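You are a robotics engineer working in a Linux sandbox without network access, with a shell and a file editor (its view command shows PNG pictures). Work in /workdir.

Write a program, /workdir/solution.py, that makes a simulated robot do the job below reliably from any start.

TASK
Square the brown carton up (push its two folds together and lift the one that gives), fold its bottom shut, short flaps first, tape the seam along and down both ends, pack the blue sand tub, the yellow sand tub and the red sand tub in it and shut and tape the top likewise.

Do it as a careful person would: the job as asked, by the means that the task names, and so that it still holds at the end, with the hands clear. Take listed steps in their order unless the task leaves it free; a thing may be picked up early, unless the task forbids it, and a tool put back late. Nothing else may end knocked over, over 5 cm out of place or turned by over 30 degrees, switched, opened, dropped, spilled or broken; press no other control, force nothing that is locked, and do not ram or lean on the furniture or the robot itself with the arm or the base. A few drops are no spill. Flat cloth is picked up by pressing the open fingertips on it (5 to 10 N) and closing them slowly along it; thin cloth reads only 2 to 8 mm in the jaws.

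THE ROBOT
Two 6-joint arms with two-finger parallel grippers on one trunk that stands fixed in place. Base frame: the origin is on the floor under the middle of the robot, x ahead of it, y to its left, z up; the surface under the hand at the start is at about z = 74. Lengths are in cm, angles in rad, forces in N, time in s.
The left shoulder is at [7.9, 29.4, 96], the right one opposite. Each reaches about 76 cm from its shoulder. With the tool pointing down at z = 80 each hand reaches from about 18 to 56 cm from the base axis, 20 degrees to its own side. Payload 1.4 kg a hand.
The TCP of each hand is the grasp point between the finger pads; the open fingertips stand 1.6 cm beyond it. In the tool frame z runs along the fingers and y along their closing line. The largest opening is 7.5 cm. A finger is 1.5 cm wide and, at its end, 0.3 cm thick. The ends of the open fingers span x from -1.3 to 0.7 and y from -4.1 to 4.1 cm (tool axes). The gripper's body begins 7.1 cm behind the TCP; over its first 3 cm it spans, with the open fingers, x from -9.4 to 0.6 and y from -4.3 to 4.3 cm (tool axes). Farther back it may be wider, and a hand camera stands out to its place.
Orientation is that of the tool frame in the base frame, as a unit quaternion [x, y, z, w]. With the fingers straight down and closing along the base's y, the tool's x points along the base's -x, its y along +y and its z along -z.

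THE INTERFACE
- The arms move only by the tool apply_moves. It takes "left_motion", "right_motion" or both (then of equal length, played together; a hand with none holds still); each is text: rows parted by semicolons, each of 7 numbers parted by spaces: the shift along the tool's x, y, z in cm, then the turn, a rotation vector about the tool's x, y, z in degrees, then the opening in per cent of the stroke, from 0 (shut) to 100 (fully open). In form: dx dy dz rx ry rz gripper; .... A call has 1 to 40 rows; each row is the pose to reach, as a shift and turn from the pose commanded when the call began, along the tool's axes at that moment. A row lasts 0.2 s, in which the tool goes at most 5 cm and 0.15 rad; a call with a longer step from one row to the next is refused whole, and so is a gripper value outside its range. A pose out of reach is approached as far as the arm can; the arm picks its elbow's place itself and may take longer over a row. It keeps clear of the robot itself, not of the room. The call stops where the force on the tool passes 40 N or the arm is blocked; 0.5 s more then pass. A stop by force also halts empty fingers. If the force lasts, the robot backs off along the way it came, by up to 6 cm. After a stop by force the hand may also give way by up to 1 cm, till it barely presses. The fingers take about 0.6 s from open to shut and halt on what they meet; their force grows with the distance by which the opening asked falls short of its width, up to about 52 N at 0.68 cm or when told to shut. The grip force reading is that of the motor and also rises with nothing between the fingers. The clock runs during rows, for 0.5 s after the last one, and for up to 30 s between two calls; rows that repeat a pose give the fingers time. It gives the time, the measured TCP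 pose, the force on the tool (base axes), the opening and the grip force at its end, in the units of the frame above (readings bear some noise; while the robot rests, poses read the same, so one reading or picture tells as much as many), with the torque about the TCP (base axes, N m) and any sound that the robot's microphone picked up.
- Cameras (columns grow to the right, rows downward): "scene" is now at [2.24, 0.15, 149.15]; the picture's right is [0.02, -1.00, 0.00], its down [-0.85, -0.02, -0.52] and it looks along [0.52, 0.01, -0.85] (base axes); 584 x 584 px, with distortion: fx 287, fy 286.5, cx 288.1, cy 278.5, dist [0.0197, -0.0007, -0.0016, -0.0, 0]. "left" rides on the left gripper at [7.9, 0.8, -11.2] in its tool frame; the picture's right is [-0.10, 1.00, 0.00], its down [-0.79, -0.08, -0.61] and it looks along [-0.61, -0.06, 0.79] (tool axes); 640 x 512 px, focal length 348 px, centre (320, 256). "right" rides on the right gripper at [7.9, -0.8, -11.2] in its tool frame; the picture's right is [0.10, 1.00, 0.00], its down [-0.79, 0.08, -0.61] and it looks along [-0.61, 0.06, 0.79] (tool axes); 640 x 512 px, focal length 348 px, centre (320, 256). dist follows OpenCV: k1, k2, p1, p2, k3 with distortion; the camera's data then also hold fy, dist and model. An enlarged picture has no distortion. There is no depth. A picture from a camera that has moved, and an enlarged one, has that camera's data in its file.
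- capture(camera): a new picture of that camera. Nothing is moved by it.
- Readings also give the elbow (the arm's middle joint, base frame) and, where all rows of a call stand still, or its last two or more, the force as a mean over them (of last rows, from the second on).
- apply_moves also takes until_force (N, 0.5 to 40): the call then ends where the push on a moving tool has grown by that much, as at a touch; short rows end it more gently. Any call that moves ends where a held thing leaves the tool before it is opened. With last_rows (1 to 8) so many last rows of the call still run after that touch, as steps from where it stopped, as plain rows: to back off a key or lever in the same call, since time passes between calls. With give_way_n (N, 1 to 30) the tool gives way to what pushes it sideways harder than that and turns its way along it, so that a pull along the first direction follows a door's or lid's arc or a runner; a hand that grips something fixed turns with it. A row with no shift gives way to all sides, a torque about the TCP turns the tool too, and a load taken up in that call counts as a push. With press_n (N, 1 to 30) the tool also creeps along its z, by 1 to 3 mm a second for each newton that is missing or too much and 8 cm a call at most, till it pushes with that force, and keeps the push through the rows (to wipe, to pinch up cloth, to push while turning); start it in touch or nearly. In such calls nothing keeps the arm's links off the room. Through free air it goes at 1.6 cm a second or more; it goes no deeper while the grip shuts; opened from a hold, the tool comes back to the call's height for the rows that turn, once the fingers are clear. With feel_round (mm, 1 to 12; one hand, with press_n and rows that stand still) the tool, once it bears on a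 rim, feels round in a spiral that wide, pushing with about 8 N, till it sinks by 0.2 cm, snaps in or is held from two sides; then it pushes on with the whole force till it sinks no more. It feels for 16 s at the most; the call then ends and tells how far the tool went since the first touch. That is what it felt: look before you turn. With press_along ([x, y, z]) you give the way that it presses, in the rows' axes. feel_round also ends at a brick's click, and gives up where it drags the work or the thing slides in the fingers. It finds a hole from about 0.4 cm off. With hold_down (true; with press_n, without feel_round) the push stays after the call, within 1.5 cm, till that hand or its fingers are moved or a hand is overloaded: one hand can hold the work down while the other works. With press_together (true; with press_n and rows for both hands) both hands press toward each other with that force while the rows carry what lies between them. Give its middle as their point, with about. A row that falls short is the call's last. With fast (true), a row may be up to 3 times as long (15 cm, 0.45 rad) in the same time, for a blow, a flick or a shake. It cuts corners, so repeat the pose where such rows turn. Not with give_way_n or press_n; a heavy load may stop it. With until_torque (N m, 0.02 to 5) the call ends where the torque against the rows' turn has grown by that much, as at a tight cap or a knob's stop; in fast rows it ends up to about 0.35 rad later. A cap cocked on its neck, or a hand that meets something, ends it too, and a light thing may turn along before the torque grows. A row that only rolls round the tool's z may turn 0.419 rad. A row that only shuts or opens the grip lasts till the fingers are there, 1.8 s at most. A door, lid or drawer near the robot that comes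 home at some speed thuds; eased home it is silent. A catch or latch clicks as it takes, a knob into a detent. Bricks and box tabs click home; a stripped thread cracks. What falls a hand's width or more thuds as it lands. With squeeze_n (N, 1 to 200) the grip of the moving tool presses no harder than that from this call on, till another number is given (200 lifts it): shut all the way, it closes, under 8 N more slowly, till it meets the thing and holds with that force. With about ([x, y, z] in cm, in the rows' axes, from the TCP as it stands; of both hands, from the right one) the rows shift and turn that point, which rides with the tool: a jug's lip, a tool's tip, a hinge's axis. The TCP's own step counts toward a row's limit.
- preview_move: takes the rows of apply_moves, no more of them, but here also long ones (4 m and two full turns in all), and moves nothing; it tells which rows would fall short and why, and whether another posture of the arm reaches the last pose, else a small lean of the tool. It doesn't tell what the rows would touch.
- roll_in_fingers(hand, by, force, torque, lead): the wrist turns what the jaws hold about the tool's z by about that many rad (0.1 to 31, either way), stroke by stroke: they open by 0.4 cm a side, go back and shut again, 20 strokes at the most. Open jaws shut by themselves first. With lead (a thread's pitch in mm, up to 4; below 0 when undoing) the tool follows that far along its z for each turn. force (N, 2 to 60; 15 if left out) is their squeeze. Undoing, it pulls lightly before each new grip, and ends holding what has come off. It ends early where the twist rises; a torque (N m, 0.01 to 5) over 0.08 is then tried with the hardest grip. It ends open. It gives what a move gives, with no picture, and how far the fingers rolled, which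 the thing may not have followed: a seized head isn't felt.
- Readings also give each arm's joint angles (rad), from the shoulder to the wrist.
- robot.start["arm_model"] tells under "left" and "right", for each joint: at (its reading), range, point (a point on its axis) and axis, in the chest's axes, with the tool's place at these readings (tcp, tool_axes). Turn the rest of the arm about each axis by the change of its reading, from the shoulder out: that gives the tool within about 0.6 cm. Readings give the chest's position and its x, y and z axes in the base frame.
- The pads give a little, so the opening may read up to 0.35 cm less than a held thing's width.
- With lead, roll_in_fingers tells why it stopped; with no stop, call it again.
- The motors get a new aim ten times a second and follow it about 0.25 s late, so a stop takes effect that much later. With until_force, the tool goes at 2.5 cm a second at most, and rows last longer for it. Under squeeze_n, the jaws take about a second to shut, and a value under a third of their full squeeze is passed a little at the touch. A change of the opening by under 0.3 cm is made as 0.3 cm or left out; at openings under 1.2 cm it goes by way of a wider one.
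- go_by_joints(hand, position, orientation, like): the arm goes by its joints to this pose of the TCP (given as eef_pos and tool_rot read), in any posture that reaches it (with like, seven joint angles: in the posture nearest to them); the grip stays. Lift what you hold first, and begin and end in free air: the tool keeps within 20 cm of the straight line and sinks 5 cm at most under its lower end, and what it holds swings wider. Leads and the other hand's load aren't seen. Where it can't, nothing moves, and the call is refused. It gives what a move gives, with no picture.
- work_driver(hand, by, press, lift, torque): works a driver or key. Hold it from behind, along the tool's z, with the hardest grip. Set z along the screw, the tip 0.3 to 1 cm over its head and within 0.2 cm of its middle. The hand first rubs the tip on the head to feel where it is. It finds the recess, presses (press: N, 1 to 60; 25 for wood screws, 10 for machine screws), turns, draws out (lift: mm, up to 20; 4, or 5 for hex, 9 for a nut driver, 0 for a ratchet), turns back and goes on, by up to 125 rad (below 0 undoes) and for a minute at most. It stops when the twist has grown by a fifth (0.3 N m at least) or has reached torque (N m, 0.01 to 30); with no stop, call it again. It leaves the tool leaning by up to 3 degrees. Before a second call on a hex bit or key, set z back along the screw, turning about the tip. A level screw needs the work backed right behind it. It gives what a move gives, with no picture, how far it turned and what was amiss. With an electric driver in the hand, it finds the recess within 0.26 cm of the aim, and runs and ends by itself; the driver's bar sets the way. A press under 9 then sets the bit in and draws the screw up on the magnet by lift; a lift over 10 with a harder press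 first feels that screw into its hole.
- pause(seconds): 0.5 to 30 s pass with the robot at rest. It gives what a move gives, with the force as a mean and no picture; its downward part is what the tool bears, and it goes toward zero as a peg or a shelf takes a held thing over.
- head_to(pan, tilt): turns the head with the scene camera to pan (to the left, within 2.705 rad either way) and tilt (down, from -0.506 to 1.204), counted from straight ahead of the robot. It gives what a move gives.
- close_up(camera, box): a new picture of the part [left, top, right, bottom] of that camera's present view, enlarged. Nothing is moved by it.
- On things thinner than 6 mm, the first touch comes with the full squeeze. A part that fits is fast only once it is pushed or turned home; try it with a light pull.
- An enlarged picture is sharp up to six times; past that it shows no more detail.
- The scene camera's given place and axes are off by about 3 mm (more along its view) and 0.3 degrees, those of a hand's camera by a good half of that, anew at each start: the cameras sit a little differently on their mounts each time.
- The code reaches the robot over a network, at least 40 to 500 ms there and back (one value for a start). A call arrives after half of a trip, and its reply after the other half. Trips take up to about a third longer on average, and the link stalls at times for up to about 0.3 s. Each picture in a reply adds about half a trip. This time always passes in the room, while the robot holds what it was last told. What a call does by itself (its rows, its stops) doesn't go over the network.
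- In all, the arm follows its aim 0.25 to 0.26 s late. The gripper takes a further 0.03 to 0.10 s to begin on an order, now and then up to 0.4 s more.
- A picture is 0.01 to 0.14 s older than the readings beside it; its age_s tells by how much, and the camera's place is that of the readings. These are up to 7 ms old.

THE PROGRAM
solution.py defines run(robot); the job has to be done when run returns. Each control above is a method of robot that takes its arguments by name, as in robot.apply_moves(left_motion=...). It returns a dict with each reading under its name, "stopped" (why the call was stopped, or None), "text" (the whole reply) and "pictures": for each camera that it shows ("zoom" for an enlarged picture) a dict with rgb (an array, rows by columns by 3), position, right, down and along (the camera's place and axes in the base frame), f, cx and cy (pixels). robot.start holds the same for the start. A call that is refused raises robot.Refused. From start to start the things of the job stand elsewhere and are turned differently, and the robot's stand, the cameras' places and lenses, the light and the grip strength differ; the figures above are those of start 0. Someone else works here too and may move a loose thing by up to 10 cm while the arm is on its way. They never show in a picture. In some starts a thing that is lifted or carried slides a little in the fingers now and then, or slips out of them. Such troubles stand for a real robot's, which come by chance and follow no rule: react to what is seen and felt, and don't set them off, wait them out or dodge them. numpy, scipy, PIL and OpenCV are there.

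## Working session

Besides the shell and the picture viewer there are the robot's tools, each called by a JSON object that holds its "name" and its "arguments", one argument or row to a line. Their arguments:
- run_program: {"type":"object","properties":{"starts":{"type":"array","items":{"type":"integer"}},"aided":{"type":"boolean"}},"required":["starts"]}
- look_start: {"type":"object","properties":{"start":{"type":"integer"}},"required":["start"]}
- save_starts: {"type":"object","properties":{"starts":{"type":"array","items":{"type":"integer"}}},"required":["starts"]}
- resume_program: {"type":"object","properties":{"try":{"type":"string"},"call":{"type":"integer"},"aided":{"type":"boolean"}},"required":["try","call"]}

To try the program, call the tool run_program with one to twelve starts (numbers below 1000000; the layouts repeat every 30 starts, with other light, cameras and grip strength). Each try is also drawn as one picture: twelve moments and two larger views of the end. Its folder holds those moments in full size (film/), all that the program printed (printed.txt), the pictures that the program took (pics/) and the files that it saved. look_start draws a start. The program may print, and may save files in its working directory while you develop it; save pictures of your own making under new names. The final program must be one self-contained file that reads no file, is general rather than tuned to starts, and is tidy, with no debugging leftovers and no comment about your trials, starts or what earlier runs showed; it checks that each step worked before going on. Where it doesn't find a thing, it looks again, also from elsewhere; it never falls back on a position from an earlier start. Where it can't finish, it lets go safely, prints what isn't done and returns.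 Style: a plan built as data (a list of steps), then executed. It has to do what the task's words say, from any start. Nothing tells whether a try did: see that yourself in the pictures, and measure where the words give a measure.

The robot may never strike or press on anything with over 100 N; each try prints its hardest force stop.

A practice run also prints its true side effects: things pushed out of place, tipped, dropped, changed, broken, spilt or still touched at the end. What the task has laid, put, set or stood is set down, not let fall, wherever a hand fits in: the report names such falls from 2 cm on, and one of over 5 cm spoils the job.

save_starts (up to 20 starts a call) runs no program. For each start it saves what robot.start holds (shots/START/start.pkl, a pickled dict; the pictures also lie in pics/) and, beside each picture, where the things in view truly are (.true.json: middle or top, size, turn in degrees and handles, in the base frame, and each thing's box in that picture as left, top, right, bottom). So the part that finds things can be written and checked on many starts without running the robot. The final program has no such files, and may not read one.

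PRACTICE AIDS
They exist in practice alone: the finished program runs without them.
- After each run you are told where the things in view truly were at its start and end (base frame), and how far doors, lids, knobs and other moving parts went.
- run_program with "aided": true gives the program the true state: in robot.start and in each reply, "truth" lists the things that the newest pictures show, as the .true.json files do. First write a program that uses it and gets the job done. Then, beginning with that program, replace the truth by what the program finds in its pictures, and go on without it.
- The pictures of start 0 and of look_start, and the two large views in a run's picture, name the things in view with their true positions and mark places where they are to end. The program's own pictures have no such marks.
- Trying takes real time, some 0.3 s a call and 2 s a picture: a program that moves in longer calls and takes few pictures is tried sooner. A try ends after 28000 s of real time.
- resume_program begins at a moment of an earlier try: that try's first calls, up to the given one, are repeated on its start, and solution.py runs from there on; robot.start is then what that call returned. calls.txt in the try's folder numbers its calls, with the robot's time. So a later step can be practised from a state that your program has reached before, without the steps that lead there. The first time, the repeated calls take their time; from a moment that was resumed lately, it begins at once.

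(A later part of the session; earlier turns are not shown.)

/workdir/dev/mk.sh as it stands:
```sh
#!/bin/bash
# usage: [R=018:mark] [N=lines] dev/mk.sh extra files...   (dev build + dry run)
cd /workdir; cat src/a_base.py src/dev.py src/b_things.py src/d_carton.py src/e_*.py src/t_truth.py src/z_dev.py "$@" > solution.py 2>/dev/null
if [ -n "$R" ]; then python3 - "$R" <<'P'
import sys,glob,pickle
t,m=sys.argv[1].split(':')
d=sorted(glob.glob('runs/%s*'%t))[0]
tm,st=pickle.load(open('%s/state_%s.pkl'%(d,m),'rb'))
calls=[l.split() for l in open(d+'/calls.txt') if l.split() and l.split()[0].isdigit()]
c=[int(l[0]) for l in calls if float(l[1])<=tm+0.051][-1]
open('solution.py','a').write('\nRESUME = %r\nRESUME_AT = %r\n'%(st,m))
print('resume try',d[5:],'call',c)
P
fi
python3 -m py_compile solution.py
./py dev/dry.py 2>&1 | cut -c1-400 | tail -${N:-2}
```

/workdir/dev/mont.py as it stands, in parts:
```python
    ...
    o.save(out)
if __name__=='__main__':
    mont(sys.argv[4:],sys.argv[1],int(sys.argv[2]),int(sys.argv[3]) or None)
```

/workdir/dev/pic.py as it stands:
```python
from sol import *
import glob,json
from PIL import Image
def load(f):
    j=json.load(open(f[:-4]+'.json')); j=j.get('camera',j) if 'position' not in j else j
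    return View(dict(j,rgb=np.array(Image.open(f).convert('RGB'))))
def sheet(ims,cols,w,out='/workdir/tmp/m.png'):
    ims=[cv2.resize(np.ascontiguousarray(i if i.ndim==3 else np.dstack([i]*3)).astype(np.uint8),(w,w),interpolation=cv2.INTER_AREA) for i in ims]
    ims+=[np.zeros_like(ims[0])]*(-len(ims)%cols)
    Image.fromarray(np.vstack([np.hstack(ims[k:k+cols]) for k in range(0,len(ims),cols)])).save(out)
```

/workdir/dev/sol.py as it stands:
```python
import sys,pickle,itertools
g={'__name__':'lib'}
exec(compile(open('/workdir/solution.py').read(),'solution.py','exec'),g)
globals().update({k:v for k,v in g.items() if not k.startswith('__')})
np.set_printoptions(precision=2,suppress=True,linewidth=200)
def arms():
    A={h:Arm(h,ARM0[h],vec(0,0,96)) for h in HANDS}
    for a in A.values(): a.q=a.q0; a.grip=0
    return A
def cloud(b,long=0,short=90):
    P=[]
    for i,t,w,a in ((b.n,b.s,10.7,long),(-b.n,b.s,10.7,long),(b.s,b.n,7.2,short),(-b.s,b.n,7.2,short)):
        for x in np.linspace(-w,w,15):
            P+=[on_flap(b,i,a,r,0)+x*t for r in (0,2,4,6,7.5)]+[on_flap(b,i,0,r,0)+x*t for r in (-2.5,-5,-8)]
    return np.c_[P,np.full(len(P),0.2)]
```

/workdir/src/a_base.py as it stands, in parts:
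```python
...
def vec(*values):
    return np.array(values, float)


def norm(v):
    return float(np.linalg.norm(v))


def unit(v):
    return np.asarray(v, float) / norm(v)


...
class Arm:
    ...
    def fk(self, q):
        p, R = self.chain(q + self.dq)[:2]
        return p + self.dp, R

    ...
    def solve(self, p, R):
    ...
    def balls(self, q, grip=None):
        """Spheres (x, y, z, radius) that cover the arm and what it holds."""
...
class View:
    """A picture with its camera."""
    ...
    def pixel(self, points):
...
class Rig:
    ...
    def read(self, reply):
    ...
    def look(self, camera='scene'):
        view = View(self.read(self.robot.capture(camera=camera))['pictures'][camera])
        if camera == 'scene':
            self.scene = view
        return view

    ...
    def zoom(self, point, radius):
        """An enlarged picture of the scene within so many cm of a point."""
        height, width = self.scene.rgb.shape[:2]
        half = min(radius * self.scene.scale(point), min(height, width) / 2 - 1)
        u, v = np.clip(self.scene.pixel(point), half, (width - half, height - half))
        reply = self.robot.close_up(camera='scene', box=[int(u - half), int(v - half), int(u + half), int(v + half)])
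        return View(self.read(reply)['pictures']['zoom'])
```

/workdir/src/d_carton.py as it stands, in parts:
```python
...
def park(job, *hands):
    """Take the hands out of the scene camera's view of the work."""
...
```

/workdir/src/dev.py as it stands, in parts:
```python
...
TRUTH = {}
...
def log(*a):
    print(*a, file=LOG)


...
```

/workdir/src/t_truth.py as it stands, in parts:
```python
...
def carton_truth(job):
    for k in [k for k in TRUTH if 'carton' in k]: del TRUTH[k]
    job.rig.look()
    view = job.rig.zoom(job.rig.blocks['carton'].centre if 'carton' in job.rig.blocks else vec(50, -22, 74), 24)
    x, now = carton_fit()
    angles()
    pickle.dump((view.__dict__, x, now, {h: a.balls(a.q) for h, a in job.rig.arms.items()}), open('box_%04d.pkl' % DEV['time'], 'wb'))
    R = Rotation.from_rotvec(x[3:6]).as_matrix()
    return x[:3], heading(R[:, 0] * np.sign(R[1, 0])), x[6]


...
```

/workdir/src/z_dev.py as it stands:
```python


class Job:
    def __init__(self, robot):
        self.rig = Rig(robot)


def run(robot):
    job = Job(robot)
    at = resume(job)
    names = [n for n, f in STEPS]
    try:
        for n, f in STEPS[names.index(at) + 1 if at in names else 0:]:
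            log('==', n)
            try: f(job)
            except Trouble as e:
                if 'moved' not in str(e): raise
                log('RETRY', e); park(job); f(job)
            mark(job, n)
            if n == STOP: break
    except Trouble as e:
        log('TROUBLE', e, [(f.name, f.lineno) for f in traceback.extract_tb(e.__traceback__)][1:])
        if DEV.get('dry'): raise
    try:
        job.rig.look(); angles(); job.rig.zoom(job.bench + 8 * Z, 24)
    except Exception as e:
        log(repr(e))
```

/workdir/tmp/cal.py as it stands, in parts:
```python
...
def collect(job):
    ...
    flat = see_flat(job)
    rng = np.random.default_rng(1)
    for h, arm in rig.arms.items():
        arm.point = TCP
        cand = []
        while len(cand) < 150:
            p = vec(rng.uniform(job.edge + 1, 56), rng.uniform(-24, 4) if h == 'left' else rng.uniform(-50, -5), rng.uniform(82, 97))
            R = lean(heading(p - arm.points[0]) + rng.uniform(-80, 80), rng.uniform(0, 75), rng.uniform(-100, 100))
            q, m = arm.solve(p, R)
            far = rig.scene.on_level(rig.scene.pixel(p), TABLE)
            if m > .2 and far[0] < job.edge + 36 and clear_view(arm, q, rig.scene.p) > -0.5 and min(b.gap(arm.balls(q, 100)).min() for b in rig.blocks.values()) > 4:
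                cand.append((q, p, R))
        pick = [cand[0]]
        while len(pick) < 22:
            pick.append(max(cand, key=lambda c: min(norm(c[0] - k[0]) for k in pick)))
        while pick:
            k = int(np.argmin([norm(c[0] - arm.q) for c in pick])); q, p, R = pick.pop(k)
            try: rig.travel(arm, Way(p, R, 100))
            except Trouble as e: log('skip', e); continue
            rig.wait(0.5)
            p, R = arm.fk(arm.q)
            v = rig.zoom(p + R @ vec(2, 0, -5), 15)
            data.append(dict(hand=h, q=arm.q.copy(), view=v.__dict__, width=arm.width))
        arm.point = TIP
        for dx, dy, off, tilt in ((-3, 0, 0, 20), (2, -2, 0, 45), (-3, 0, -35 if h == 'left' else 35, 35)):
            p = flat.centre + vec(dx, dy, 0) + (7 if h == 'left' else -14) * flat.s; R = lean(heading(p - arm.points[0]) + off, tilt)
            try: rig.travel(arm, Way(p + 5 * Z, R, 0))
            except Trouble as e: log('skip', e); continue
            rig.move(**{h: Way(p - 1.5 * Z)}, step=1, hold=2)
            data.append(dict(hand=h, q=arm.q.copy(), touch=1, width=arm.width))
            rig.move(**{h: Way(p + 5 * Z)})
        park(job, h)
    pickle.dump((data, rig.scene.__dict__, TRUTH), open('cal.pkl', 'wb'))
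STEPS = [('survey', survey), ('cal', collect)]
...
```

View /workdir/tmp/m.png

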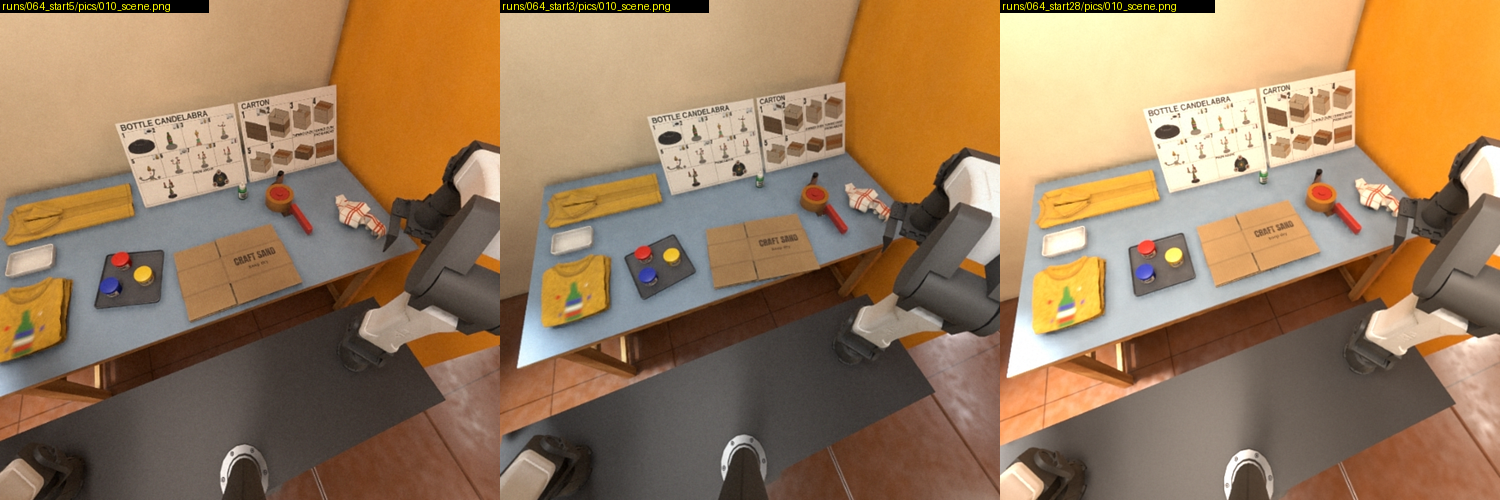

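```bash
cd /workdir && python3 - <<'E'
s=open('tmp/cal.py').read()
s=s.replace("((-3, 0, 0, 20), (2, -2, 0, 45), (-3, 0, -35 if h == 'left' else 35, 35))","((-4, 0, 0, 35), (0, 0, 0, 55), (-4, 0, -25 if h == 'left' else 35, 45))").replace("p - 1.5 * Z","p - 0.7 * Z")
s=s.replace("        park(job, h)\n    pickle.dump","        park(job, h)\n        pickle.dump")
s=s.replace("q, m = arm.solve(p, R)\n","q, m = arm.solve(p, R)\n            if m < .2: continue\n")
open('tmp/cal.py','w').write(s)
s=open('src/t_truth.py').read()
s=s.replace("    job.rig.look()\n    t = TRUTH['red tape gun']","    job.rig.look()\n    job.rig.zoom(job.rig.blocks['gun'].centre if 'gun' in job.rig.blocks else vec(56, -53, 75), 28)\n    t = TRUTH['red tape gun']")
open('src/t_truth.py','w').write(s)
E
N=400 dev/mk.sh tmp/cal.py | cut -c1-150 | grep -v "^t[0-9]"
```

```text
== survey
SPOTS (52.0 -18.6 74.0) (46.0 -20.5 74.0) (48.0 -20.5 74.0)
   margin 0.26 
== cal
   margin 0.22 
DRY OK arms gap 14.9 time 210 cpu 36.6
```

{"name": "run_program", "arguments": {
  "starts": [28,5,3],
  "aided": true
}}

```text
start 28: the program ran to its end; ended at 310 s after 166 calls; force stops 0; side effects: none; picture: runs/065_start28/film.png
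truly, at the start (base frame, cm): brown carton middle [51.5, -16.0, 74.2], turned -90.0 degrees; blue sand tub middle [49.5, 13.7, 76.5], turned -109.0 degrees; brown carton inside top [47.0, -16.0, 81.8], turned -90.0 degrees; yellow sand tub middle [52.3, 4.3, 76.5], turned -71.0 degrees; red sand tub middle [58.5, 12.0, 76.5], turned -102.0 degrees; brown carton left bottom flap middle [43.0, -12.5, 74.8], turned to 0.0 degrees (shut 90.0, open 0.0); brown carton front bottom flap middle [42.6, -16.0, 74.2], turned to 0.0 degrees (shut 90.0, open 0.0); brown carton back bottom flap middle [42.6, -31.0, 75.1], turned to 0.0 degrees (shut 90.0, open 0.0); brown carton left wall middle [51.5, -12.5, 74.8], turned to 2.0 degrees (shut 90.0, open 0.0); brown carton back wall middle [51.5, -31.0, 75.1], turned to 178.0 degrees (shut 90.0, open 0.0); brown carton left top flap middle [60.0, -12.5, 74.8], turned to 0.0 degrees (shut 90.0, open 0.0); brown carton front top flap middle [60.4, -16.0, 74.2], turned to 0.0 degrees (shut 90.0, open 0.0); folded yellow t-shirt middle [51.8, 35.8, 77.1], turned -89.0 degrees; folded yellow t-shirt middle [52.9, 35.1, 75.0], turned -91.0 degrees; brown carton back top flap middle [60.4, -31.0, 75.1], turned to 0.0 degrees (shut 90.0, open 0.0); order tray middle [53.5, 9.0, 74.6], turned -90.0 degrees
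truly, at the end (base frame, cm): brown carton middle [56.3, -17.6, 74.2], turned -88.0 degrees; blue sand tub middle [49.6, 13.6, 76.5], turned -108.0 degrees; brown carton inside top [51.9, -17.7, 81.8], turned -88.0 degrees; yellow sand tub middle [52.4, 4.2, 76.5], turned -71.0 degrees; red sand tub middle [58.6, 12.0, 76.5], turned -102.0 degrees; folded yellow t-shirt middle [51.8, 35.8, 77.1], turned -89.0 degrees; folded yellow t-shirt middle [52.9, 35.1, 75.0], turned -91.0 degrees; brown carton right bottom flap middle [48.5, -36.4, 74.4], turned to 0.0 degrees (shut 90.0, open 0.0); brown carton back bottom flap middle [48.0, -32.9, 75.1], turned to 0.4 degrees (shut 90.0, open 0.0); red tape gun middle [56.0, -54.0, 76.9], turned 5.0 degrees
truly, parts that move: brown carton left bottom flap turns from 90 (shut) to 0 (open) degrees: 0 at the start, 0 to 0.3 on the way, 0.3 at the end; brown carton front bottom flap turns from 90 (shut) to 0 (open) degrees: 0 at the start, 0 to 0.1 on the way, 0.1 at the end; brown carton back bottom flap turns from 90 (shut) to 0 (open) degrees: 0 at the start, 0 to 0.4 on the way, 0.4 at the end; brown carton left wall turns from 90 (shut) to 0 (open) degrees: 2 at the start, 2 to 2 on the way, 2 at the end; brown carton back wall turns from 90 (shut) to 0 (open) degrees: 178 at the start, 178 to 178 on the way, 178 at the end; brown carton left top flap turns from 90 (shut) to 0 (open) degrees: 0 at the start, 0 to 0 on the way, 0 at the end; brown carton front top flap turns from 90 (shut) to 0 (open) degrees: 0 at the start, 0 to 0.1 on the way, 0.1 at the end; brown carton back top flap turns from 90 (shut) to 0 (open) degrees: 0 at the start, 0 to 0 on the way, 0 at the end

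start 5: the program crashed; ended at 15 s after 10 calls; force stops 0; side effects: none; picture: runs/065_start5/film.png
truly, at the start (base frame, cm): brown carton middle [42.8, -6.4, 74.2], turned -90.0 degrees; blue sand tub middle [47.8, 23.9, 76.5], turned -122.0 degrees; brown carton inside top [38.3, -6.4, 81.8], turned -90.0 degrees; yellow sand tub middle [48.4, 14.1, 76.5], turned -85.0 degrees; red sand tub middle [56.2, 20.2, 76.5], turned -116.0 degrees; brown carton left bottom flap middle [34.3, -2.9, 74.8], turned to 0.0 degrees (shut 90.0, open 0.0); brown carton front bottom flap middle [33.9, -6.4, 74.2], turned to 0.0 degrees (shut 90.0, open 0.0); brown carton back bottom flap middle [34.0, -21.4, 75.1], turned to 0.0 degrees (shut 90.0, open 0.0); brown carton left wall middle [42.8, -2.9, 74.8], turned to 2.0 degrees (shut 90.0, open 0.0); brown carton back wall middle [42.9, -21.4, 75.1], turned to 178.0 degrees (shut 90.0, open 0.0); brown carton left top flap middle [51.3, -2.8, 74.8], turned to 0.0 degrees (shut 90.0, open 0.0); brown carton front top flap middle [51.7, -6.3, 74.2], turned to 0.0 degrees (shut 90.0, open 0.0); order tray middle [50.6, 18.4, 74.6], turned -104.0 degrees; brown carton back top flap middle [51.7, -21.3, 75.1], turned to 0.0 degrees (shut 90.0, open 0.0); folded yellow t-shirt middle [46.8, 45.8, 77.1], turned -89.0 degrees; folded yellow t-shirt middle [47.9, 45.1, 75.0], turned -91.0 degrees
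truly, at the end (base frame, cm): brown carton middle [42.8, -6.4, 74.2], turned -90.0 degrees; blue sand tub middle [47.8, 23.9, 76.5], turned -122.0 degrees; brown carton inside top [38.3, -6.4, 81.8], turned -90.0 degrees; yellow sand tub middle [48.4, 14.1, 76.5], turned -85.0 degrees; red sand tub middle [56.2, 20.2, 76.5], turned -116.0 degrees; folded yellow t-shirt middle [46.8, 45.8, 77.1], turned -89.0 degrees; folded yellow t-shirt middle [47.9, 45.1, 75.0], turned -91.0 degrees; brown carton right bottom flap middle [34.4, -24.9, 74.4], turned to -0.0 degrees (shut 90.0, open 0.0); brown carton back bottom flap middle [34.0, -21.4, 75.1], turned to 0.0 degrees (shut 90.0, open 0.0); tea towel middle [47.7, -63.9, 76.1], its own corners [[36.5, -64.5, 74.1], [45.6, -68.7, 74.1], [60.5, -66.2, 74.1], [46.2, -66.6, 79.9]], 20% lying open; brown carton right wall middle [42.9, -24.9, 74.4], turned to 2.0 degrees (shut 90.0, open 0.0); brown carton back wall middle [42.9, -21.4, 75.1], turned to 178.0 degrees (shut 90.0, open 0.0); order tray middle [50.6, 18.4, 74.6], turned -104.0 degrees
truly, parts that move: brown carton left bottom flap turns from 90 (shut) to 0 (open) degrees: 0 at the start, 0 to 0 on the way, 0 at the end; brown carton front bottom flap turns from 90 (shut) to 0 (open) degrees: 0 at the start, 0 to 0 on the way, 0 at the end; brown carton back bottom flap turns from 90 (shut) to 0 (open) degrees: 0 at the start, 0 to 0 on the way, 0 at the end; brown carton left wall turns from 90 (shut) to 0 (open) degrees: 2 at the start, 2 to 2 on the way, 2 at the end; brown carton back wall turns from 90 (shut) to 0 (open) degrees: 178 at the start, 178 to 178 on the way, 178 at the end; brown carton left top flap turns from 90 (shut) to 0 (open)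 degrees: 0 at the start, 0 to 0 on the way, 0 at the end; brown carton front top flap turns from 90 (shut) to 0 (open) degrees: 0 at the start, 0 to 0 on the way, 0 at the end; brown carton back top flap turns from 90 (shut) to 0 (open) degrees: 0 at the start, 0 to 0 on the way, 0 at the end
Traceback (most recent call last):
  File "solution.py", line 1259, in run
    try: f(job)
         ~^^^^^
  File "solution.py", line 1223, in survey
    job.gun_home = job.gun = see_gun(job)
                             ~~~~~~~^^^^^
  File "solution.py", line 1188, in see_gun
    t = TRUTH['red tape gun']
        ~~~~~^^^^^^^^^^^^^^^^
KeyError: 'red tape gun'

start 3: the program crashed; ended at 15 s after 10 calls; force stops 0; side effects: none; picture: runs/065_start3/film.png
truly, at the start (base frame, cm): blue sand tub middle [47.4, 14.1, 76.5], turned -96.0 degrees; brown carton inside top [43.6, -16.5, 81.8], turned -98.0 degrees; yellow sand tub middle [52.2, 5.6, 76.5], turned -58.0 degrees; red sand tub middle [56.6, 14.4, 76.5], turned -89.0 degrees; brown carton left bottom flap middle [40.1, -12.4, 74.8], turned to 0.0 degrees (shut 90.0, open 0.0); brown carton front bottom flap middle [39.2, -15.9, 74.2], turned to 0.0 degrees (shut 90.0, open 0.0); folded yellow t-shirt middle [51.8, 35.8, 77.1], turned -89.0 degrees; brown carton back bottom flap middle [37.0, -30.7, 75.1], turned to 0.0 degrees (shut 90.0, open 0.0); brown carton left wall middle [48.5, -13.7, 74.8], turned to 2.0 degrees (shut 90.0, open 0.0); folded yellow t-shirt middle [52.9, 35.1, 75.0], turned -91.0 degrees; brown carton back wall middle [45.8, -32.0, 75.1], turned to 178.0 degrees (shut 90.0, open 0.0); brown carton left top flap middle [56.9, -14.9, 74.8], turned to 0.0 degrees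 (shut 90.0, open 0.0); brown carton front top flap middle [56.8, -18.5, 74.2], turned to 0.0 degrees (shut 90.0, open 0.0); brown carton back top flap middle [54.6, -33.3, 75.1], turned to 0.0 degrees (shut 90.0, open 0.0); order tray middle [52.3, 10.4, 74.6], turned -77.0 degrees
truly, at the end (base frame, cm): brown carton middle [48.0, -17.2, 74.2], turned -98.0 degrees; blue sand tub middle [47.4, 14.1, 76.5], turned -96.0 degrees; brown carton inside top [43.6, -16.5, 81.8], turned -98.0 degrees; yellow sand tub middle [52.2, 5.6, 76.5], turned -58.0 degrees; red sand tub middle [56.6, 14.4, 76.5], turned -89.0 degrees; brown carton right bottom flap middle [36.9, -34.2, 74.4], turned to -0.0 degrees (shut 90.0, open 0.0); brown carton back bottom flap middle [37.0, -30.7, 75.1], turned to 0.0 degrees (shut 90.0, open 0.0); brown carton right wall middle [45.3, -35.5, 74.4], turned to 2.0 degrees (shut 90.0, open 0.0); folded yellow t-shirt middle [51.8, 35.8, 77.1], turned -89.0 degrees; brown carton back wall middle [45.8, -32.0, 75.1], turned to 178.0 degrees (shut 90.0, open 0.0); folded yellow t-shirt middle [52.9, 35.1, 75.0], turned -91.0 degrees
truly, parts that move: brown carton left bottom flap turns from 90 (shut) to 0 (open) degrees: 0 at the start, 0 to 0 on the way, 0 at the end; brown carton front bottom flap turns from 90 (shut) to 0 (open) degrees: 0 at the start, 0 to 0 on the way, 0 at the end; brown carton back bottom flap turns from 90 (shut) to 0 (open) degrees: 0 at the start, 0 to 0 on the way, 0 at the end; brown carton left wall turns from 90 (shut) to 0 (open) degrees: 2 at the start, 2 to 2 on the way, 2 at the end; brown carton back wall turns from 90 (shut) to 0 (open) degrees: 178 at the start, 178 to 178 on the way, 178 at the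 end; brown carton left top flap turns from 90 (shut) to 0 (open) degrees: 0 at the start, 0 to 0 on the way, 0 at the end; brown carton front top flap turns from 90 (shut) to 0 (open) degrees: 0 at the start, 0 to 0 on the way, 0 at the end; brown carton back top flap turns from 90 (shut) to 0 (open) degrees: 0 at the start, 0 to 0 on the way, 0 at the end
Traceback (most recent call last):
  File "solution.py", line 1259, in run
    try: f(job)
         ~^^^^^
  File "solution.py", line 1223, in survey
    job.gun_home = job.gun = see_gun(job)
                             ~~~~~~~^^^^^
  File "solution.py", line 1188, in see_gun
    t = TRUTH['red tape gun']
        ~~~~~^^^^^^^^^^^^^^^^
KeyError: 'red tape gun'
```

```bash
cd /workdir && grep -n "72\.\|73\.\|skip" runs/065_start28/log.txt | cut -c1-200 | head -20; cat > tmp/c.py <<'E'
from pic import *
def V(d):
    v=View.__new__(View); v.__dict__.update(d); return v
data,scene,T=pickle.load(open('/workdir/runs/065_start28/cal.pkl','rb'))
A=arms()
for h,a in A.items(): a.dq,a.dp=np.radians(CAL[h][:6]) if 0 else np.zeros(6),np.zeros(3)
CAL=dict(left=[0.2,0.1,-0.2,6.8,-0.5,0.6,2.3,0,-0.6], right=[0.5,-0.3,1.3,1.6,1.3,-3,1,-0.1,0.3])
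for h,a in A.items(): a.dq,a.dp=np.radians(CAL[h][:6]),vec(*CAL[h][6:])
ims=[]
for d in [d for d in data if 'view' in d][::4]:
    v=V(d['view']); im=v.rgb.copy(); a=A[d['hand']]; p,R=a.fk(d['q'])
    for sy in (-1,1):
        P=np.array([[x,sy*y,z] for x,y,z in ((.7,3.75,1.6),(-1.3,3.75,1.6),(-1.3,4.05,1.6),(.7,4.05,1.6),(.7,3.75,-3),(-4.2,3.75,-3))])
        for u in v.pixel(p+P@R.T): cv2.circle(im,tuple(int(t) for t in u),1,(0,255,0),-1)
    cv2.circle(im,tuple(int(t) for t in v.pixel(p+R@vec(7.9,.8 if d['hand']=='left' else -.8,-11.2))),2,(255,0,0),-1)
    ims.append(im)
sheet(ims[:12],4,430)
E
./py tmp/c.py
```

```text
32:t152 l (47.5 -9.0 73.3) e(1.3 -1.2 3.8) w0.0 
35:t157 l (51.5 -9.0 73.3) e(2.2 -2.0 5.1) w0.0 
38:t162 l (47.5 -9.0 73.3) e(1.4 -1.7 4.2) w0.0 
64:t293 r (47.5 -30.0 73.3) e(2.0 -0.1 2.8) w0.0 
67:t299 r (51.5 -30.0 73.3) e(2.4 0.0 3.4) w0.0 
70:t305 r (47.5 -30.0 73.3) e(3.1 -0.0 3.1) w0.0 
```

View /workdir/tmp/m.png

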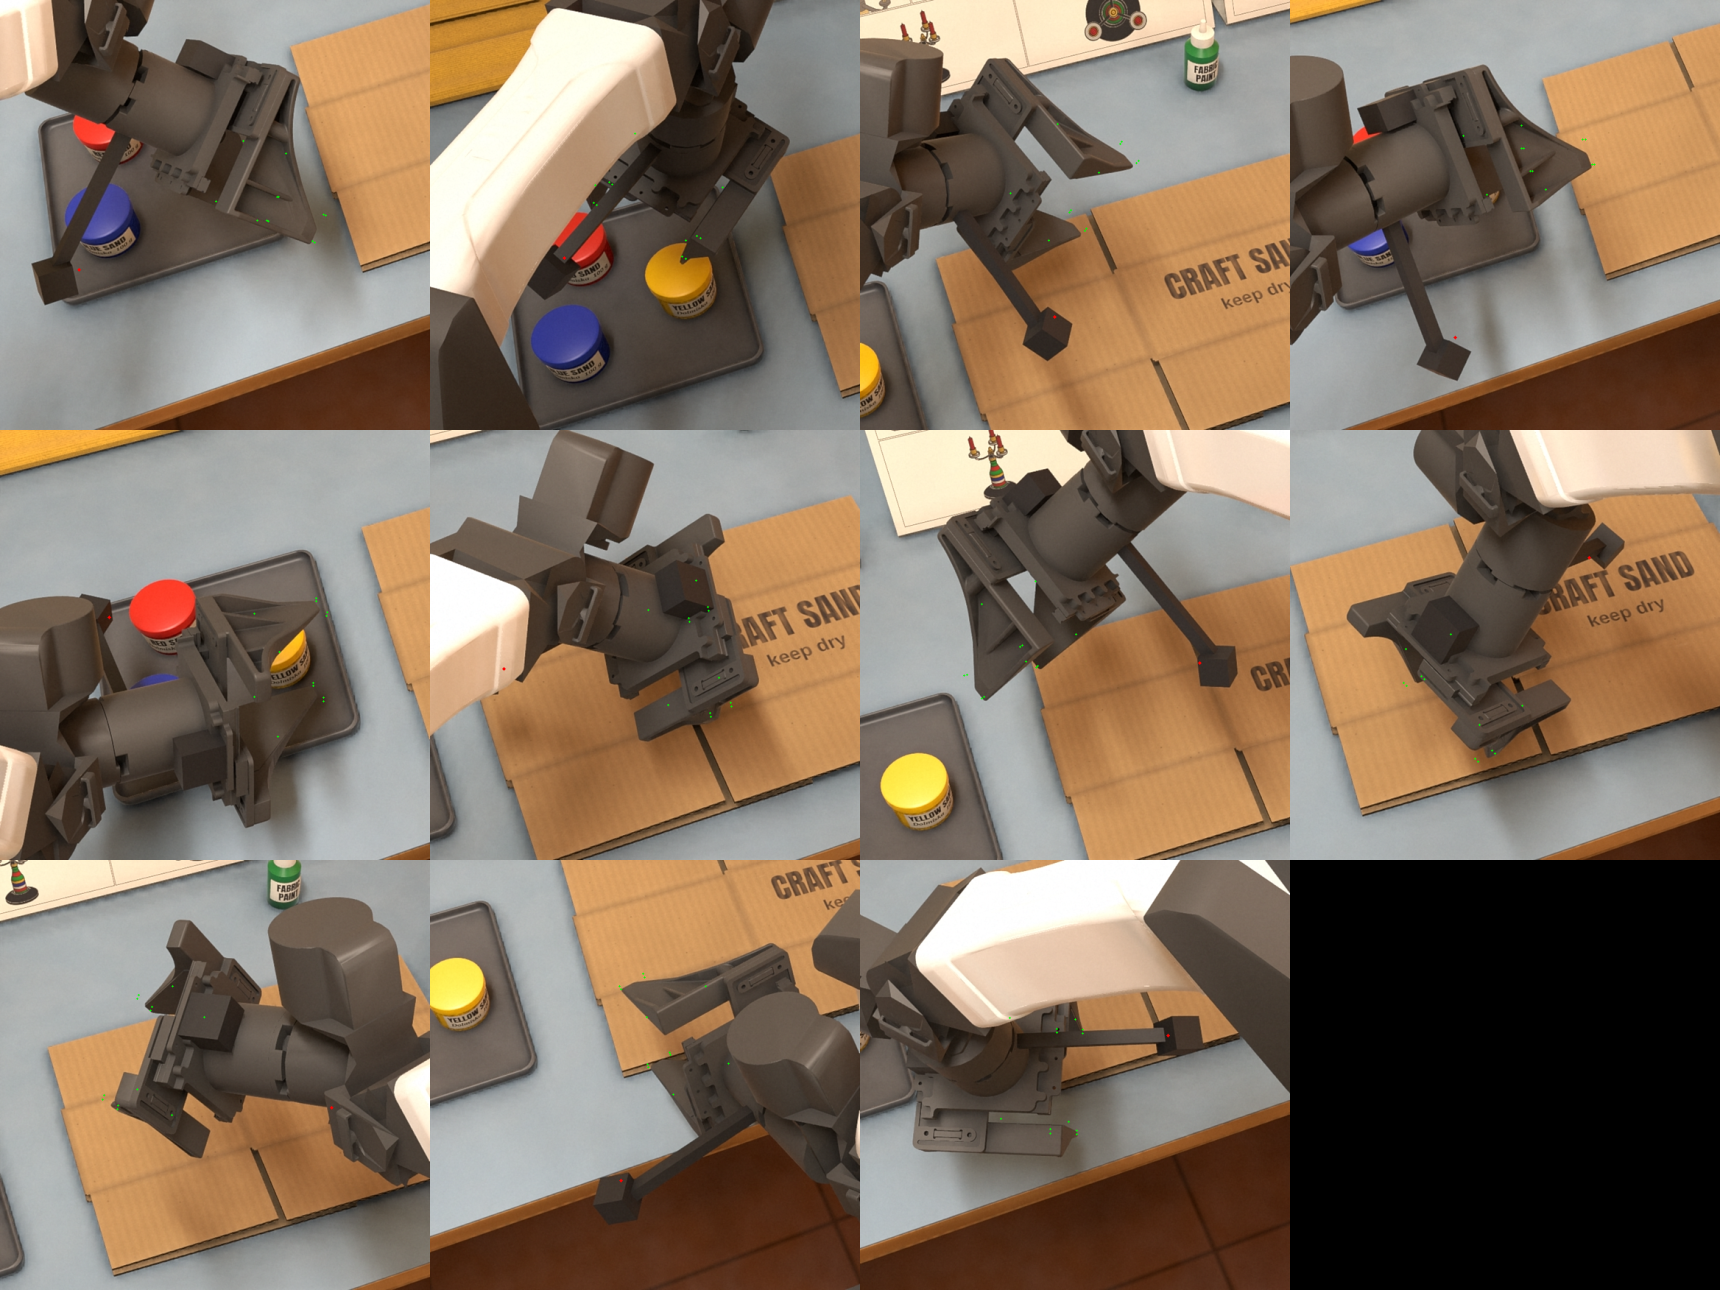

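```bash
cd /workdir && cat > tmp/c2.py <<'E'
exec(open('/workdir/tmp/c.py').read().split('ims=[]')[0])
D=[d for d in data if 'view' in d]
sc=[]
for i,d in enumerate(D):
    v=V(d['view']); a=A[d['hand']]; p,R=a.fk(d['q']); sc.append((i,d['hand'][0],np.round(R.T@unit(p-v.p),2)))
print(sc)
ims=[]
for i in (0,24,12,8,36,40):
    d=D[i]; v=V(d['view']); a=A[d['hand']]; p,R=a.fk(d['q'])
    # orthographic-like rectification onto the plane y = const of the nearer finger
    w=R.T@unit(p-v.p)
    if abs(w[1])>.55:
        y=-4.1*np.sign(w[1]); gx,gz=np.meshgrid(np.linspace(-9,3,600),np.linspace(-9,3,600)); P=np.stack([gx,gx*0+y,gz],-1)
    else:
        gy,gz=np.meshgrid(np.linspace(-6,6,600),np.linspace(-9,3,600)); P=np.stack([gy*0+.7,gy,gz],-1)
    uv=v.pixel(p+P@R.T).astype(np.float32); im=cv2.remap(v.rgb,uv[...,0],uv[...,1],cv2.INTER_CUBIC)
    im=np.clip(255*(im/255.)**.6,0,255).astype(np.uint8)
    for k in range(0,600,50):
        for j in range(0,600,50): cv2.circle(im,(k,j),1,(0,255,0),-1)
    cv2.circle(im,(450 if abs(w[1])>.55 else 300,450),3,(255,0,0),-1)
    ims.append(im)
sheet(ims,3,520)
E
./py tmp/c2.py
```

```text
[(0, 'l', array([0.01, 0.89, 0.46])), (1, 'l', array([0.06, 0.81, 0.58])), (2, 'l', array([-0.79,  0.58,  0.2 ])), (3, 'l', array([-0.67,  0.48,  0.56])), (4, 'l', array([-0.26,  0.15,  0.96])), (5, 'l', array([-0.22,  0.02,  0.97])), (6, 'l', array([-0.07, -0.39,  0.92])), (7, 'l', array([-0.3 , -0.16,  0.94])), (8, 'l', array([-0.33,  0.55,  0.77])), (9, 'l', array([-0.51,  0.31,  0.8 ])), (10, 'l', array([-0.19,  0.47,  0.86])), (11, 'l', array([-0.05,  0.25,  0.97])), (12, 'l', array([0.18, 0.81, 0.56])), (13, 'l', array([0.49, 0.3 , 0.81])), (14, 'l', array([0.76, 0.39, 0.53])), (15, 'l', array([0.87, 0.38, 0.33])), (16, 'l', array([ 0.75, -0.59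,  0.3 ])), (17, 'l', array([ 0.76, -0.44,  0.48])), (18, 'l', array([ 0.87, -0.08,  0.49])), (19, 'l', array([0.64, 0.64, 0.43])), (20, 'l', array([0.57, 0.38, 0.73])), (21, 'l', array([-0.14, -0.48,  0.87])), (22, 'r', array([-0.07, -0.72,  0.69])), (23, 'r', array([-0.48, -0.55,  0.68])), (24, 'r', array([-0.09, -0.83,  0.56])), (25, 'r', array([-0.09, -0.99,  0.08])), (26, 'r', array([ 0.41, -0.79,  0.45])), (27, 'r', array([-0.07, -0.73,  0.68])), (28, 'r', array([ 0.75, -0.32,  0.58])), (29, 'r', array([ 0.74, -0.62,  0.25])), (30, 'r', array([ 0.4 , -0.91,  0.11])), (31, 'r', array([0.8 , 0.05, 0.6 ])), (32, 'r', array([ 0.79, -0.26,  0.56])), (33, 'r', array([-0.01, -0.84,  0.54])), (34, 'r', array([-0.61, -0.41,  0.68])), (35, 'r', array([-0.25, -0.21,  0.94])), (36, 'r', array([-0.2 , -0.6 ,  0.78])), (37, 'r', array([-0.27, -0.38,  0.88])), (38, 'r', array([-0.32,  0.28,  0.9 ])), (39, 'r', array([-0.19,  0.32,  0.93])), (40, 'r', array([-0.14, -0.18,  0.97])), (41, 'r', array([-0.29,  0.21,  0.94])), (42, 'r', array([-0.48,  0.14,  0.87])), (43, 'r', array([-0.42, -0.21,  0.89]))]
```

View /workdir/tmp/m.png

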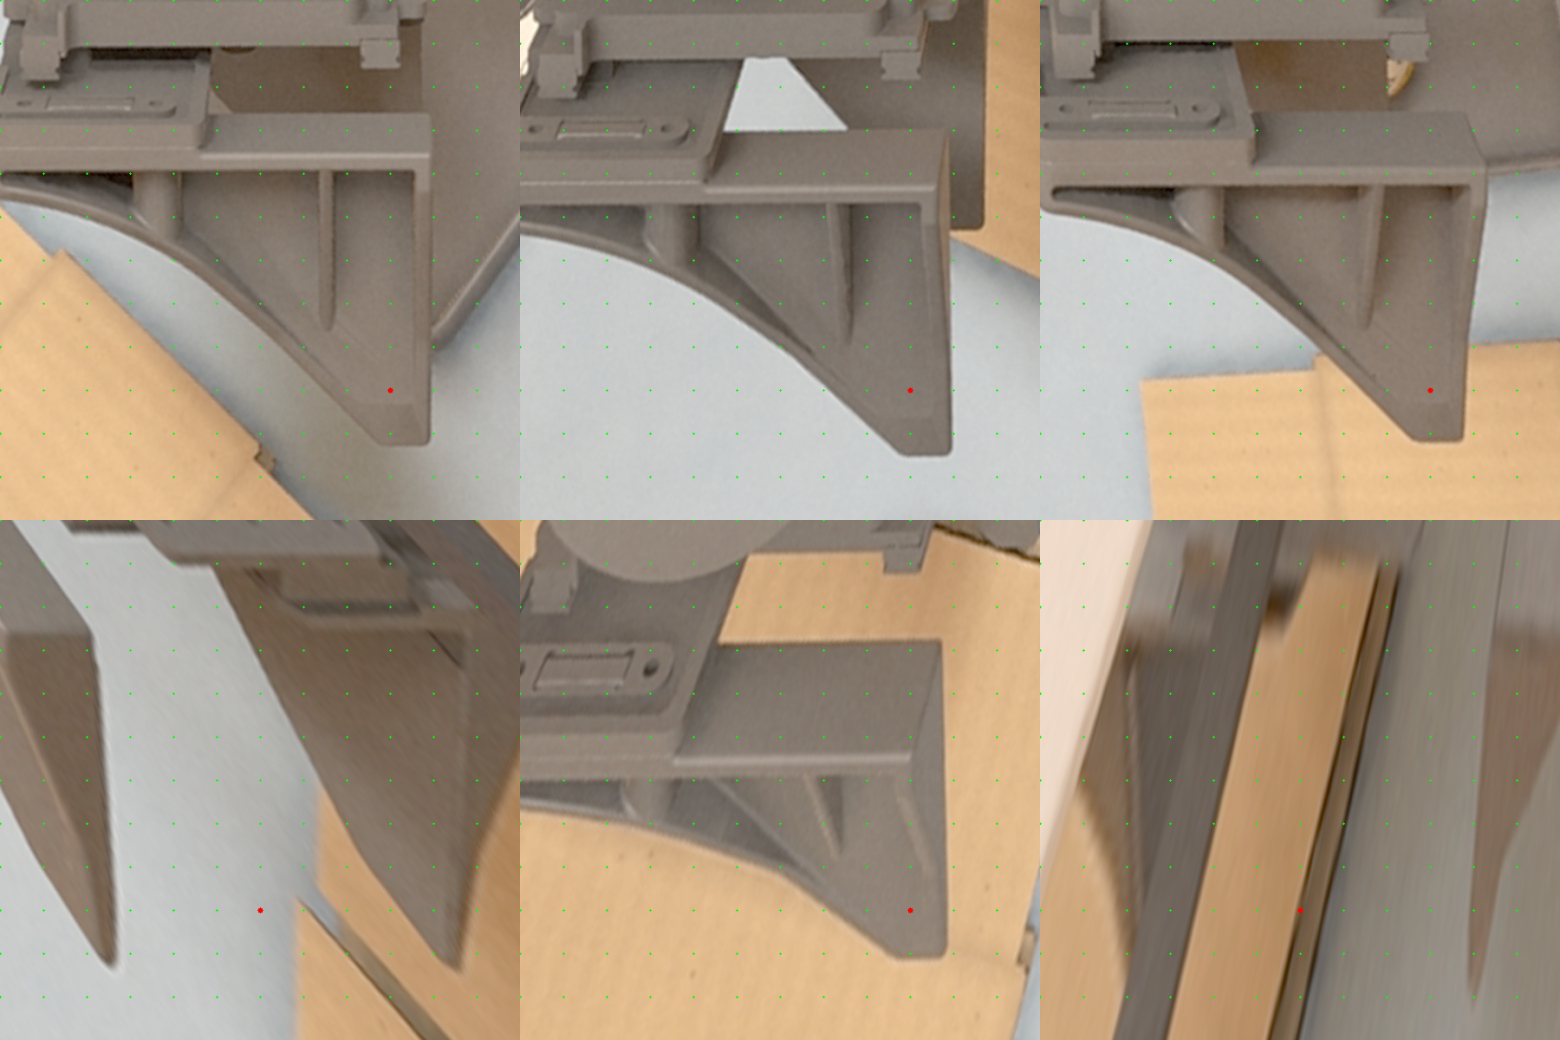

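```bash
cd /workdir && cat > tmp/k.py <<'E'
from pic import *
def V(d):
    v=View.__new__(View); v.__dict__.update(d); return v
def box(c,half,R=np.eye(3)): return c+np.array(list(itertools.product((-1,1),repeat=3)))*half@R
CAMR=dict(left=np.array([[-0.10,1,0],[-0.79,-0.08,-0.61],[-0.61,-0.06,0.79]]),right=np.array([[0.10,1,0],[-0.79,0.08,-0.61],[-0.61,0.06,0.79]]))
def finger(side,w,rows): return np.array([[x,side*(w/2+t),z] for z,x0,th in rows for x in (x0,.7) for t in (0,th)])
def parts(hand,w,cube=(8.7,.85,-12.2),half=1.1):
    s=1 if hand=='left' else -1
    c=vec(cube[0],s*cube[1],cube[2])
    out=[box(c,half,CAMR[hand])]+[finger(k,w,((1.6,-.4,.15),(-1.4,-3.7,1.0))) for k in (1,-1)]
    covers=[np.vstack([box(c,.6),box(vec(-2,0,-12.5),.7)])]+[finger(k,w,((-1.2,-3.5,1.0),(-5.5,-9,2.2))) for k in (1,-1)]
    return out,covers
def paint(im,px,val=1):
    cv2.fillConvexPoly(im,cv2.convexHull(np.round(px*16).astype(np.int32)),val,cv2.LINE_AA,4)
def template(v,arm,q,w,k,**kw):
    p,R=arm.fk(q); P,C=parts(arm.name,w,**kw)
    px=[v.pixel(p+x@R.T) for x in P]; sc=v.scale(p+R@P[k].mean(0))
    lo=np.floor(px[k].min(0)-.6*sc).astype(int); hi=np.ceil(px[k].max(0)+.6*sc).astype(int)
    m=np.zeros((hi-lo)[::-1],np.uint8); paint(m,px[k]-lo,255); m=m/np.float32(255)
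    c=np.zeros(m.shape,np.uint8)
    for x in [v.pixel(p+x@R.T) for x in C]+px[:k]+px[k+1:]: paint(c,x-lo,255)
    b=arm.balls(q,100); b=np.delete(b,[0,1,2,3,4,5,14,15,16],0)
    for u,r in zip(v.pixel(b[:,:3])-lo,b[:,3]*v.scale(b[:,:3])): cv2.circle(c,(int(u[0]),int(u[1])),int(r*.9),255,-1)
    free=cv2.GaussianBlur(c,(0,0),.1*sc)<30
    T=cv2.GaussianBlur(m,(0,0),.15*sc)-m
    seen=np.abs(T*free).sum()/np.abs(T).sum()
    pos,neg=np.maximum(T,0)*free,np.maximum(-T,0)*free
    return (pos/(pos.sum()+1e-6)-neg/(neg.sum()+1e-6)).astype(np.float32),lo,sc,seen,P[k].mean(0)
def feature(v,ref):
    return np.clip(np.log(v.rgb[...,:2].mean(2).astype(np.float32)+4)-ref,-.9,-.15)
def match(F,T,lo,reach):
    r=int(reach)+2; pad=300
    G=np.pad(F,pad,constant_values=-.5); x,y=lo+pad-r
    if min(x,y)<0 or y+T.shape[0]+2*r>G.shape[0] or x+T.shape[1]+2*r>G.shape[1]: return vec(0,0),0
    S=cv2.GaussianBlur(cv2.matchTemplate(G[y:y+T.shape[0]+2*r,x:x+T.shape[1]+2*r].astype(np.float32),T,cv2.TM_CCORR),(0,0),1)
    j,i=np.array(np.unravel_index(S[1:-1,1:-1].argmax(),(2*r-1,2*r-1)))+1
    sub=lambda a,b,c:np.clip((a-c)/(2*(a-2*b+c)-1e-9),-1,1)
    return vec(i-r+sub(*S[j,i-1:i+2]),j-r+sub(*S[j-1:j+2,i])),S[j,i]
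def load_run(d):
    data,scene,T=pickle.load(open(d+'/cal.pkl','rb')); s=V(scene)
    uv=s.pixel([(x,y,74) for x in range(42,66,2) for y in range(-45,25,2)]).astype(int); c=np.log(s.rgb[uv[:,1],uv[:,0]]+4.)
    c=c[np.argsort(c[:,0]-c[:,2])[:len(c)*3//10]]; ref=np.log(np.exp(np.median(c,0))[:2].mean())
    for x in data:
        if 'view' in x: x['v']=V(x['view']); x['F']=feature(x['v'],ref)
    return data
def observe(arm,D,reach,ks,**kw):
    obs=[]
    for n,d in enumerate(D):
        p,R=arm.fk(d['q'])
        for k in ks:
            T,lo,sc,seen,c=template(d['v'],arm,d['q'],d['width'],k,**kw)
            if seen<(.55 if k==0 else .5): continue
            off,score=match(d['F'],T,lo,reach*sc)
            if score>.22: obs.append((d,k,c,d['v'].pixel(p+R@c)+off,sc,score,seen,n))
    return obs
SD=np.r_[np.radians([1,1,1,4,4,4]),2,2,2]
def resid(arm,obs,dc=np.zeros(3),df=np.zeros(3)):
    out=[]
    for d,k,c,uv,sc,*_ in obs:
        p,R=arm.fk(d['q']); out.append((d['v'].pixel(p+R@(c+(dc if k==0 else df*(1,3-2*k,1))))-uv)/sc)
    return np.array(out)
def fit(arm,obs,scale,extra=False):
    def res(x):
        arm.dq,arm.dp=x[:6],x[6:9]
        return np.r_[resid(arm,obs,*((x[9:12],x[12:15]*(0,1,0)) if extra else ())).ravel()/scale,x[:9]/SD*.7,x[9:]/1.]
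    x=least_squares(res,np.r_[arm.dq,arm.dp,np.zeros(6*extra)],loss='cauchy',x_scale=np.r_[SD,np.ones(6*extra)]).x
    r=res(x)[:2*len(obs)].reshape(-1,2)*scale
    return x,r
if __name__=='__main__':
    data=load_run(glob.glob('/workdir/runs/'+sys.argv[1])[0]); A=arms(); ims=[]
    for h,arm in A.items():
        D=[d for d in data if d['hand']==h and 'v' in d]
        for reach,ks,scale in ((4,[0],.8),(1.5,[0,1,2],.3),(.7,[0,1,2],.15)):
            obs=observe(arm,D,reach,ks); x,r=fit(arm,obs,scale,reach<1)
            print(h,len(obs),np.degrees(x[:6]),x[6:],'med %.2f'%np.median(np.linalg.norm(r,axis=1)))
        print([(o[-1],o[1],round(float(o[5]),2),round(float(np.linalg.norm(e)),2)) for o,e in zip(obs,r)])
        for d in data:
            if d['hand']==h and 'touch' in d: p,R=arm.fk(d['q']); print('touch',p+R@vec(.7,0,1.6))
        for n in (0,3,8,14):
            d=D[n]; p,R=arm.fk(d['q']); im=d['v'].rgb.copy()
            for k,P in enumerate(parts(h,d['width'])[0]): cv2.polylines(im,[cv2.convexHull(np.round(d['v'].pixel(p+(P+(x[9:12] if k==0 else 0))@R.T)*16).astype(np.int32))],True,(0,255,0),1,cv2.LINE_AA,4)
            ims.append(im)
    sheet(ims,4,480)
E
./py tmp/k.py 065_start28
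```

```text
left 13 [-0.05  0.41  0.09  6.35 -0.26  0.07] [ 2.43  0.16 -0.94] med 0.20
left 18 [ 0.17  0.68 -0.51  7.18 -0.42  0.24] [ 2.57  0.28 -1.09] med 0.17
left 19 [ 0.14  0.44 -0.42  6.94 -0.24 -0.3 ] [ 2.32  0.25 -0.94 -0.14 -0.13  0.    0.    0.15  0.  ] med 0.09
[(0, 0, 0.35, 0.09), (2, 0, 0.24, 0.08), (2, 2, 0.34, 0.15), (3, 2, 0.3, 0.53), (5, 0, 0.3, 0.1), (6, 0, 0.37, 0.18), (7, 0, 0.4, 0.59), (8, 0, 0.39, 0.08), (8, 1, 0.31, 0.05), (10, 0, 0.39, 0.21), (11, 0, 0.32, 0.11), (12, 0, 0.4, 0.09), (13, 0, 0.27, 0.12), (14, 0, 0.25, 0.05), (15, 0, 0.23, 0.09), (15, 2, 0.33, 0.05), (17, 2, 0.24, 0.05), (19, 0, 0.38, 0.32), (21, 0, 0.37, 0.05)]
touch [48.38 -7.68 74.01]
touch [54.02 -9.28 74.01]
touch [48.96 -8.48 73.92]
right 12 [ 0.52  0.12  0.05  1.35  0.65 -2.7 ] [ 0.57 -0.27 -0.03] med 0.11
right 18 [ 0.7   0.39  0.03  1.61  1.2  -2.89] [ 0.77 -0.44 -0.16] med 0.14
right 16 [ 0.66  0.45  0.27  1.46  1.75 -4.18] [ 0.81 -0.37 -0.08 -0.09  0.32  0.04  0.    0.19  0.  ] med 0.09
[(1, 0, 0.31, 0.03), (1, 1, 0.39, 0.14), (1, 2, 0.39, 0.08), (2, 0, 0.33, 0.05), (2, 1, 0.39, 0.13), (3, 0, 0.29, 0.23), (6, 0, 0.31, 0.09), (7, 2, 0.31, 0.05), (8, 0, 0.34, 0.02), (11, 1, 0.24, 0.09), (12, 0, 0.26, 0.13), (13, 0, 0.32, 0.12), (15, 0, 0.34, 0.31), (16, 0, 0.38, 0.09), (18, 0, 0.29, 0.11), (19, 0, 0.3, 0.09)]
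touch [ 48.57 -30.92  74.69]
touch [ 53.42 -30.73  74.77]
touch [ 50.3  -30.98  74.65]
```

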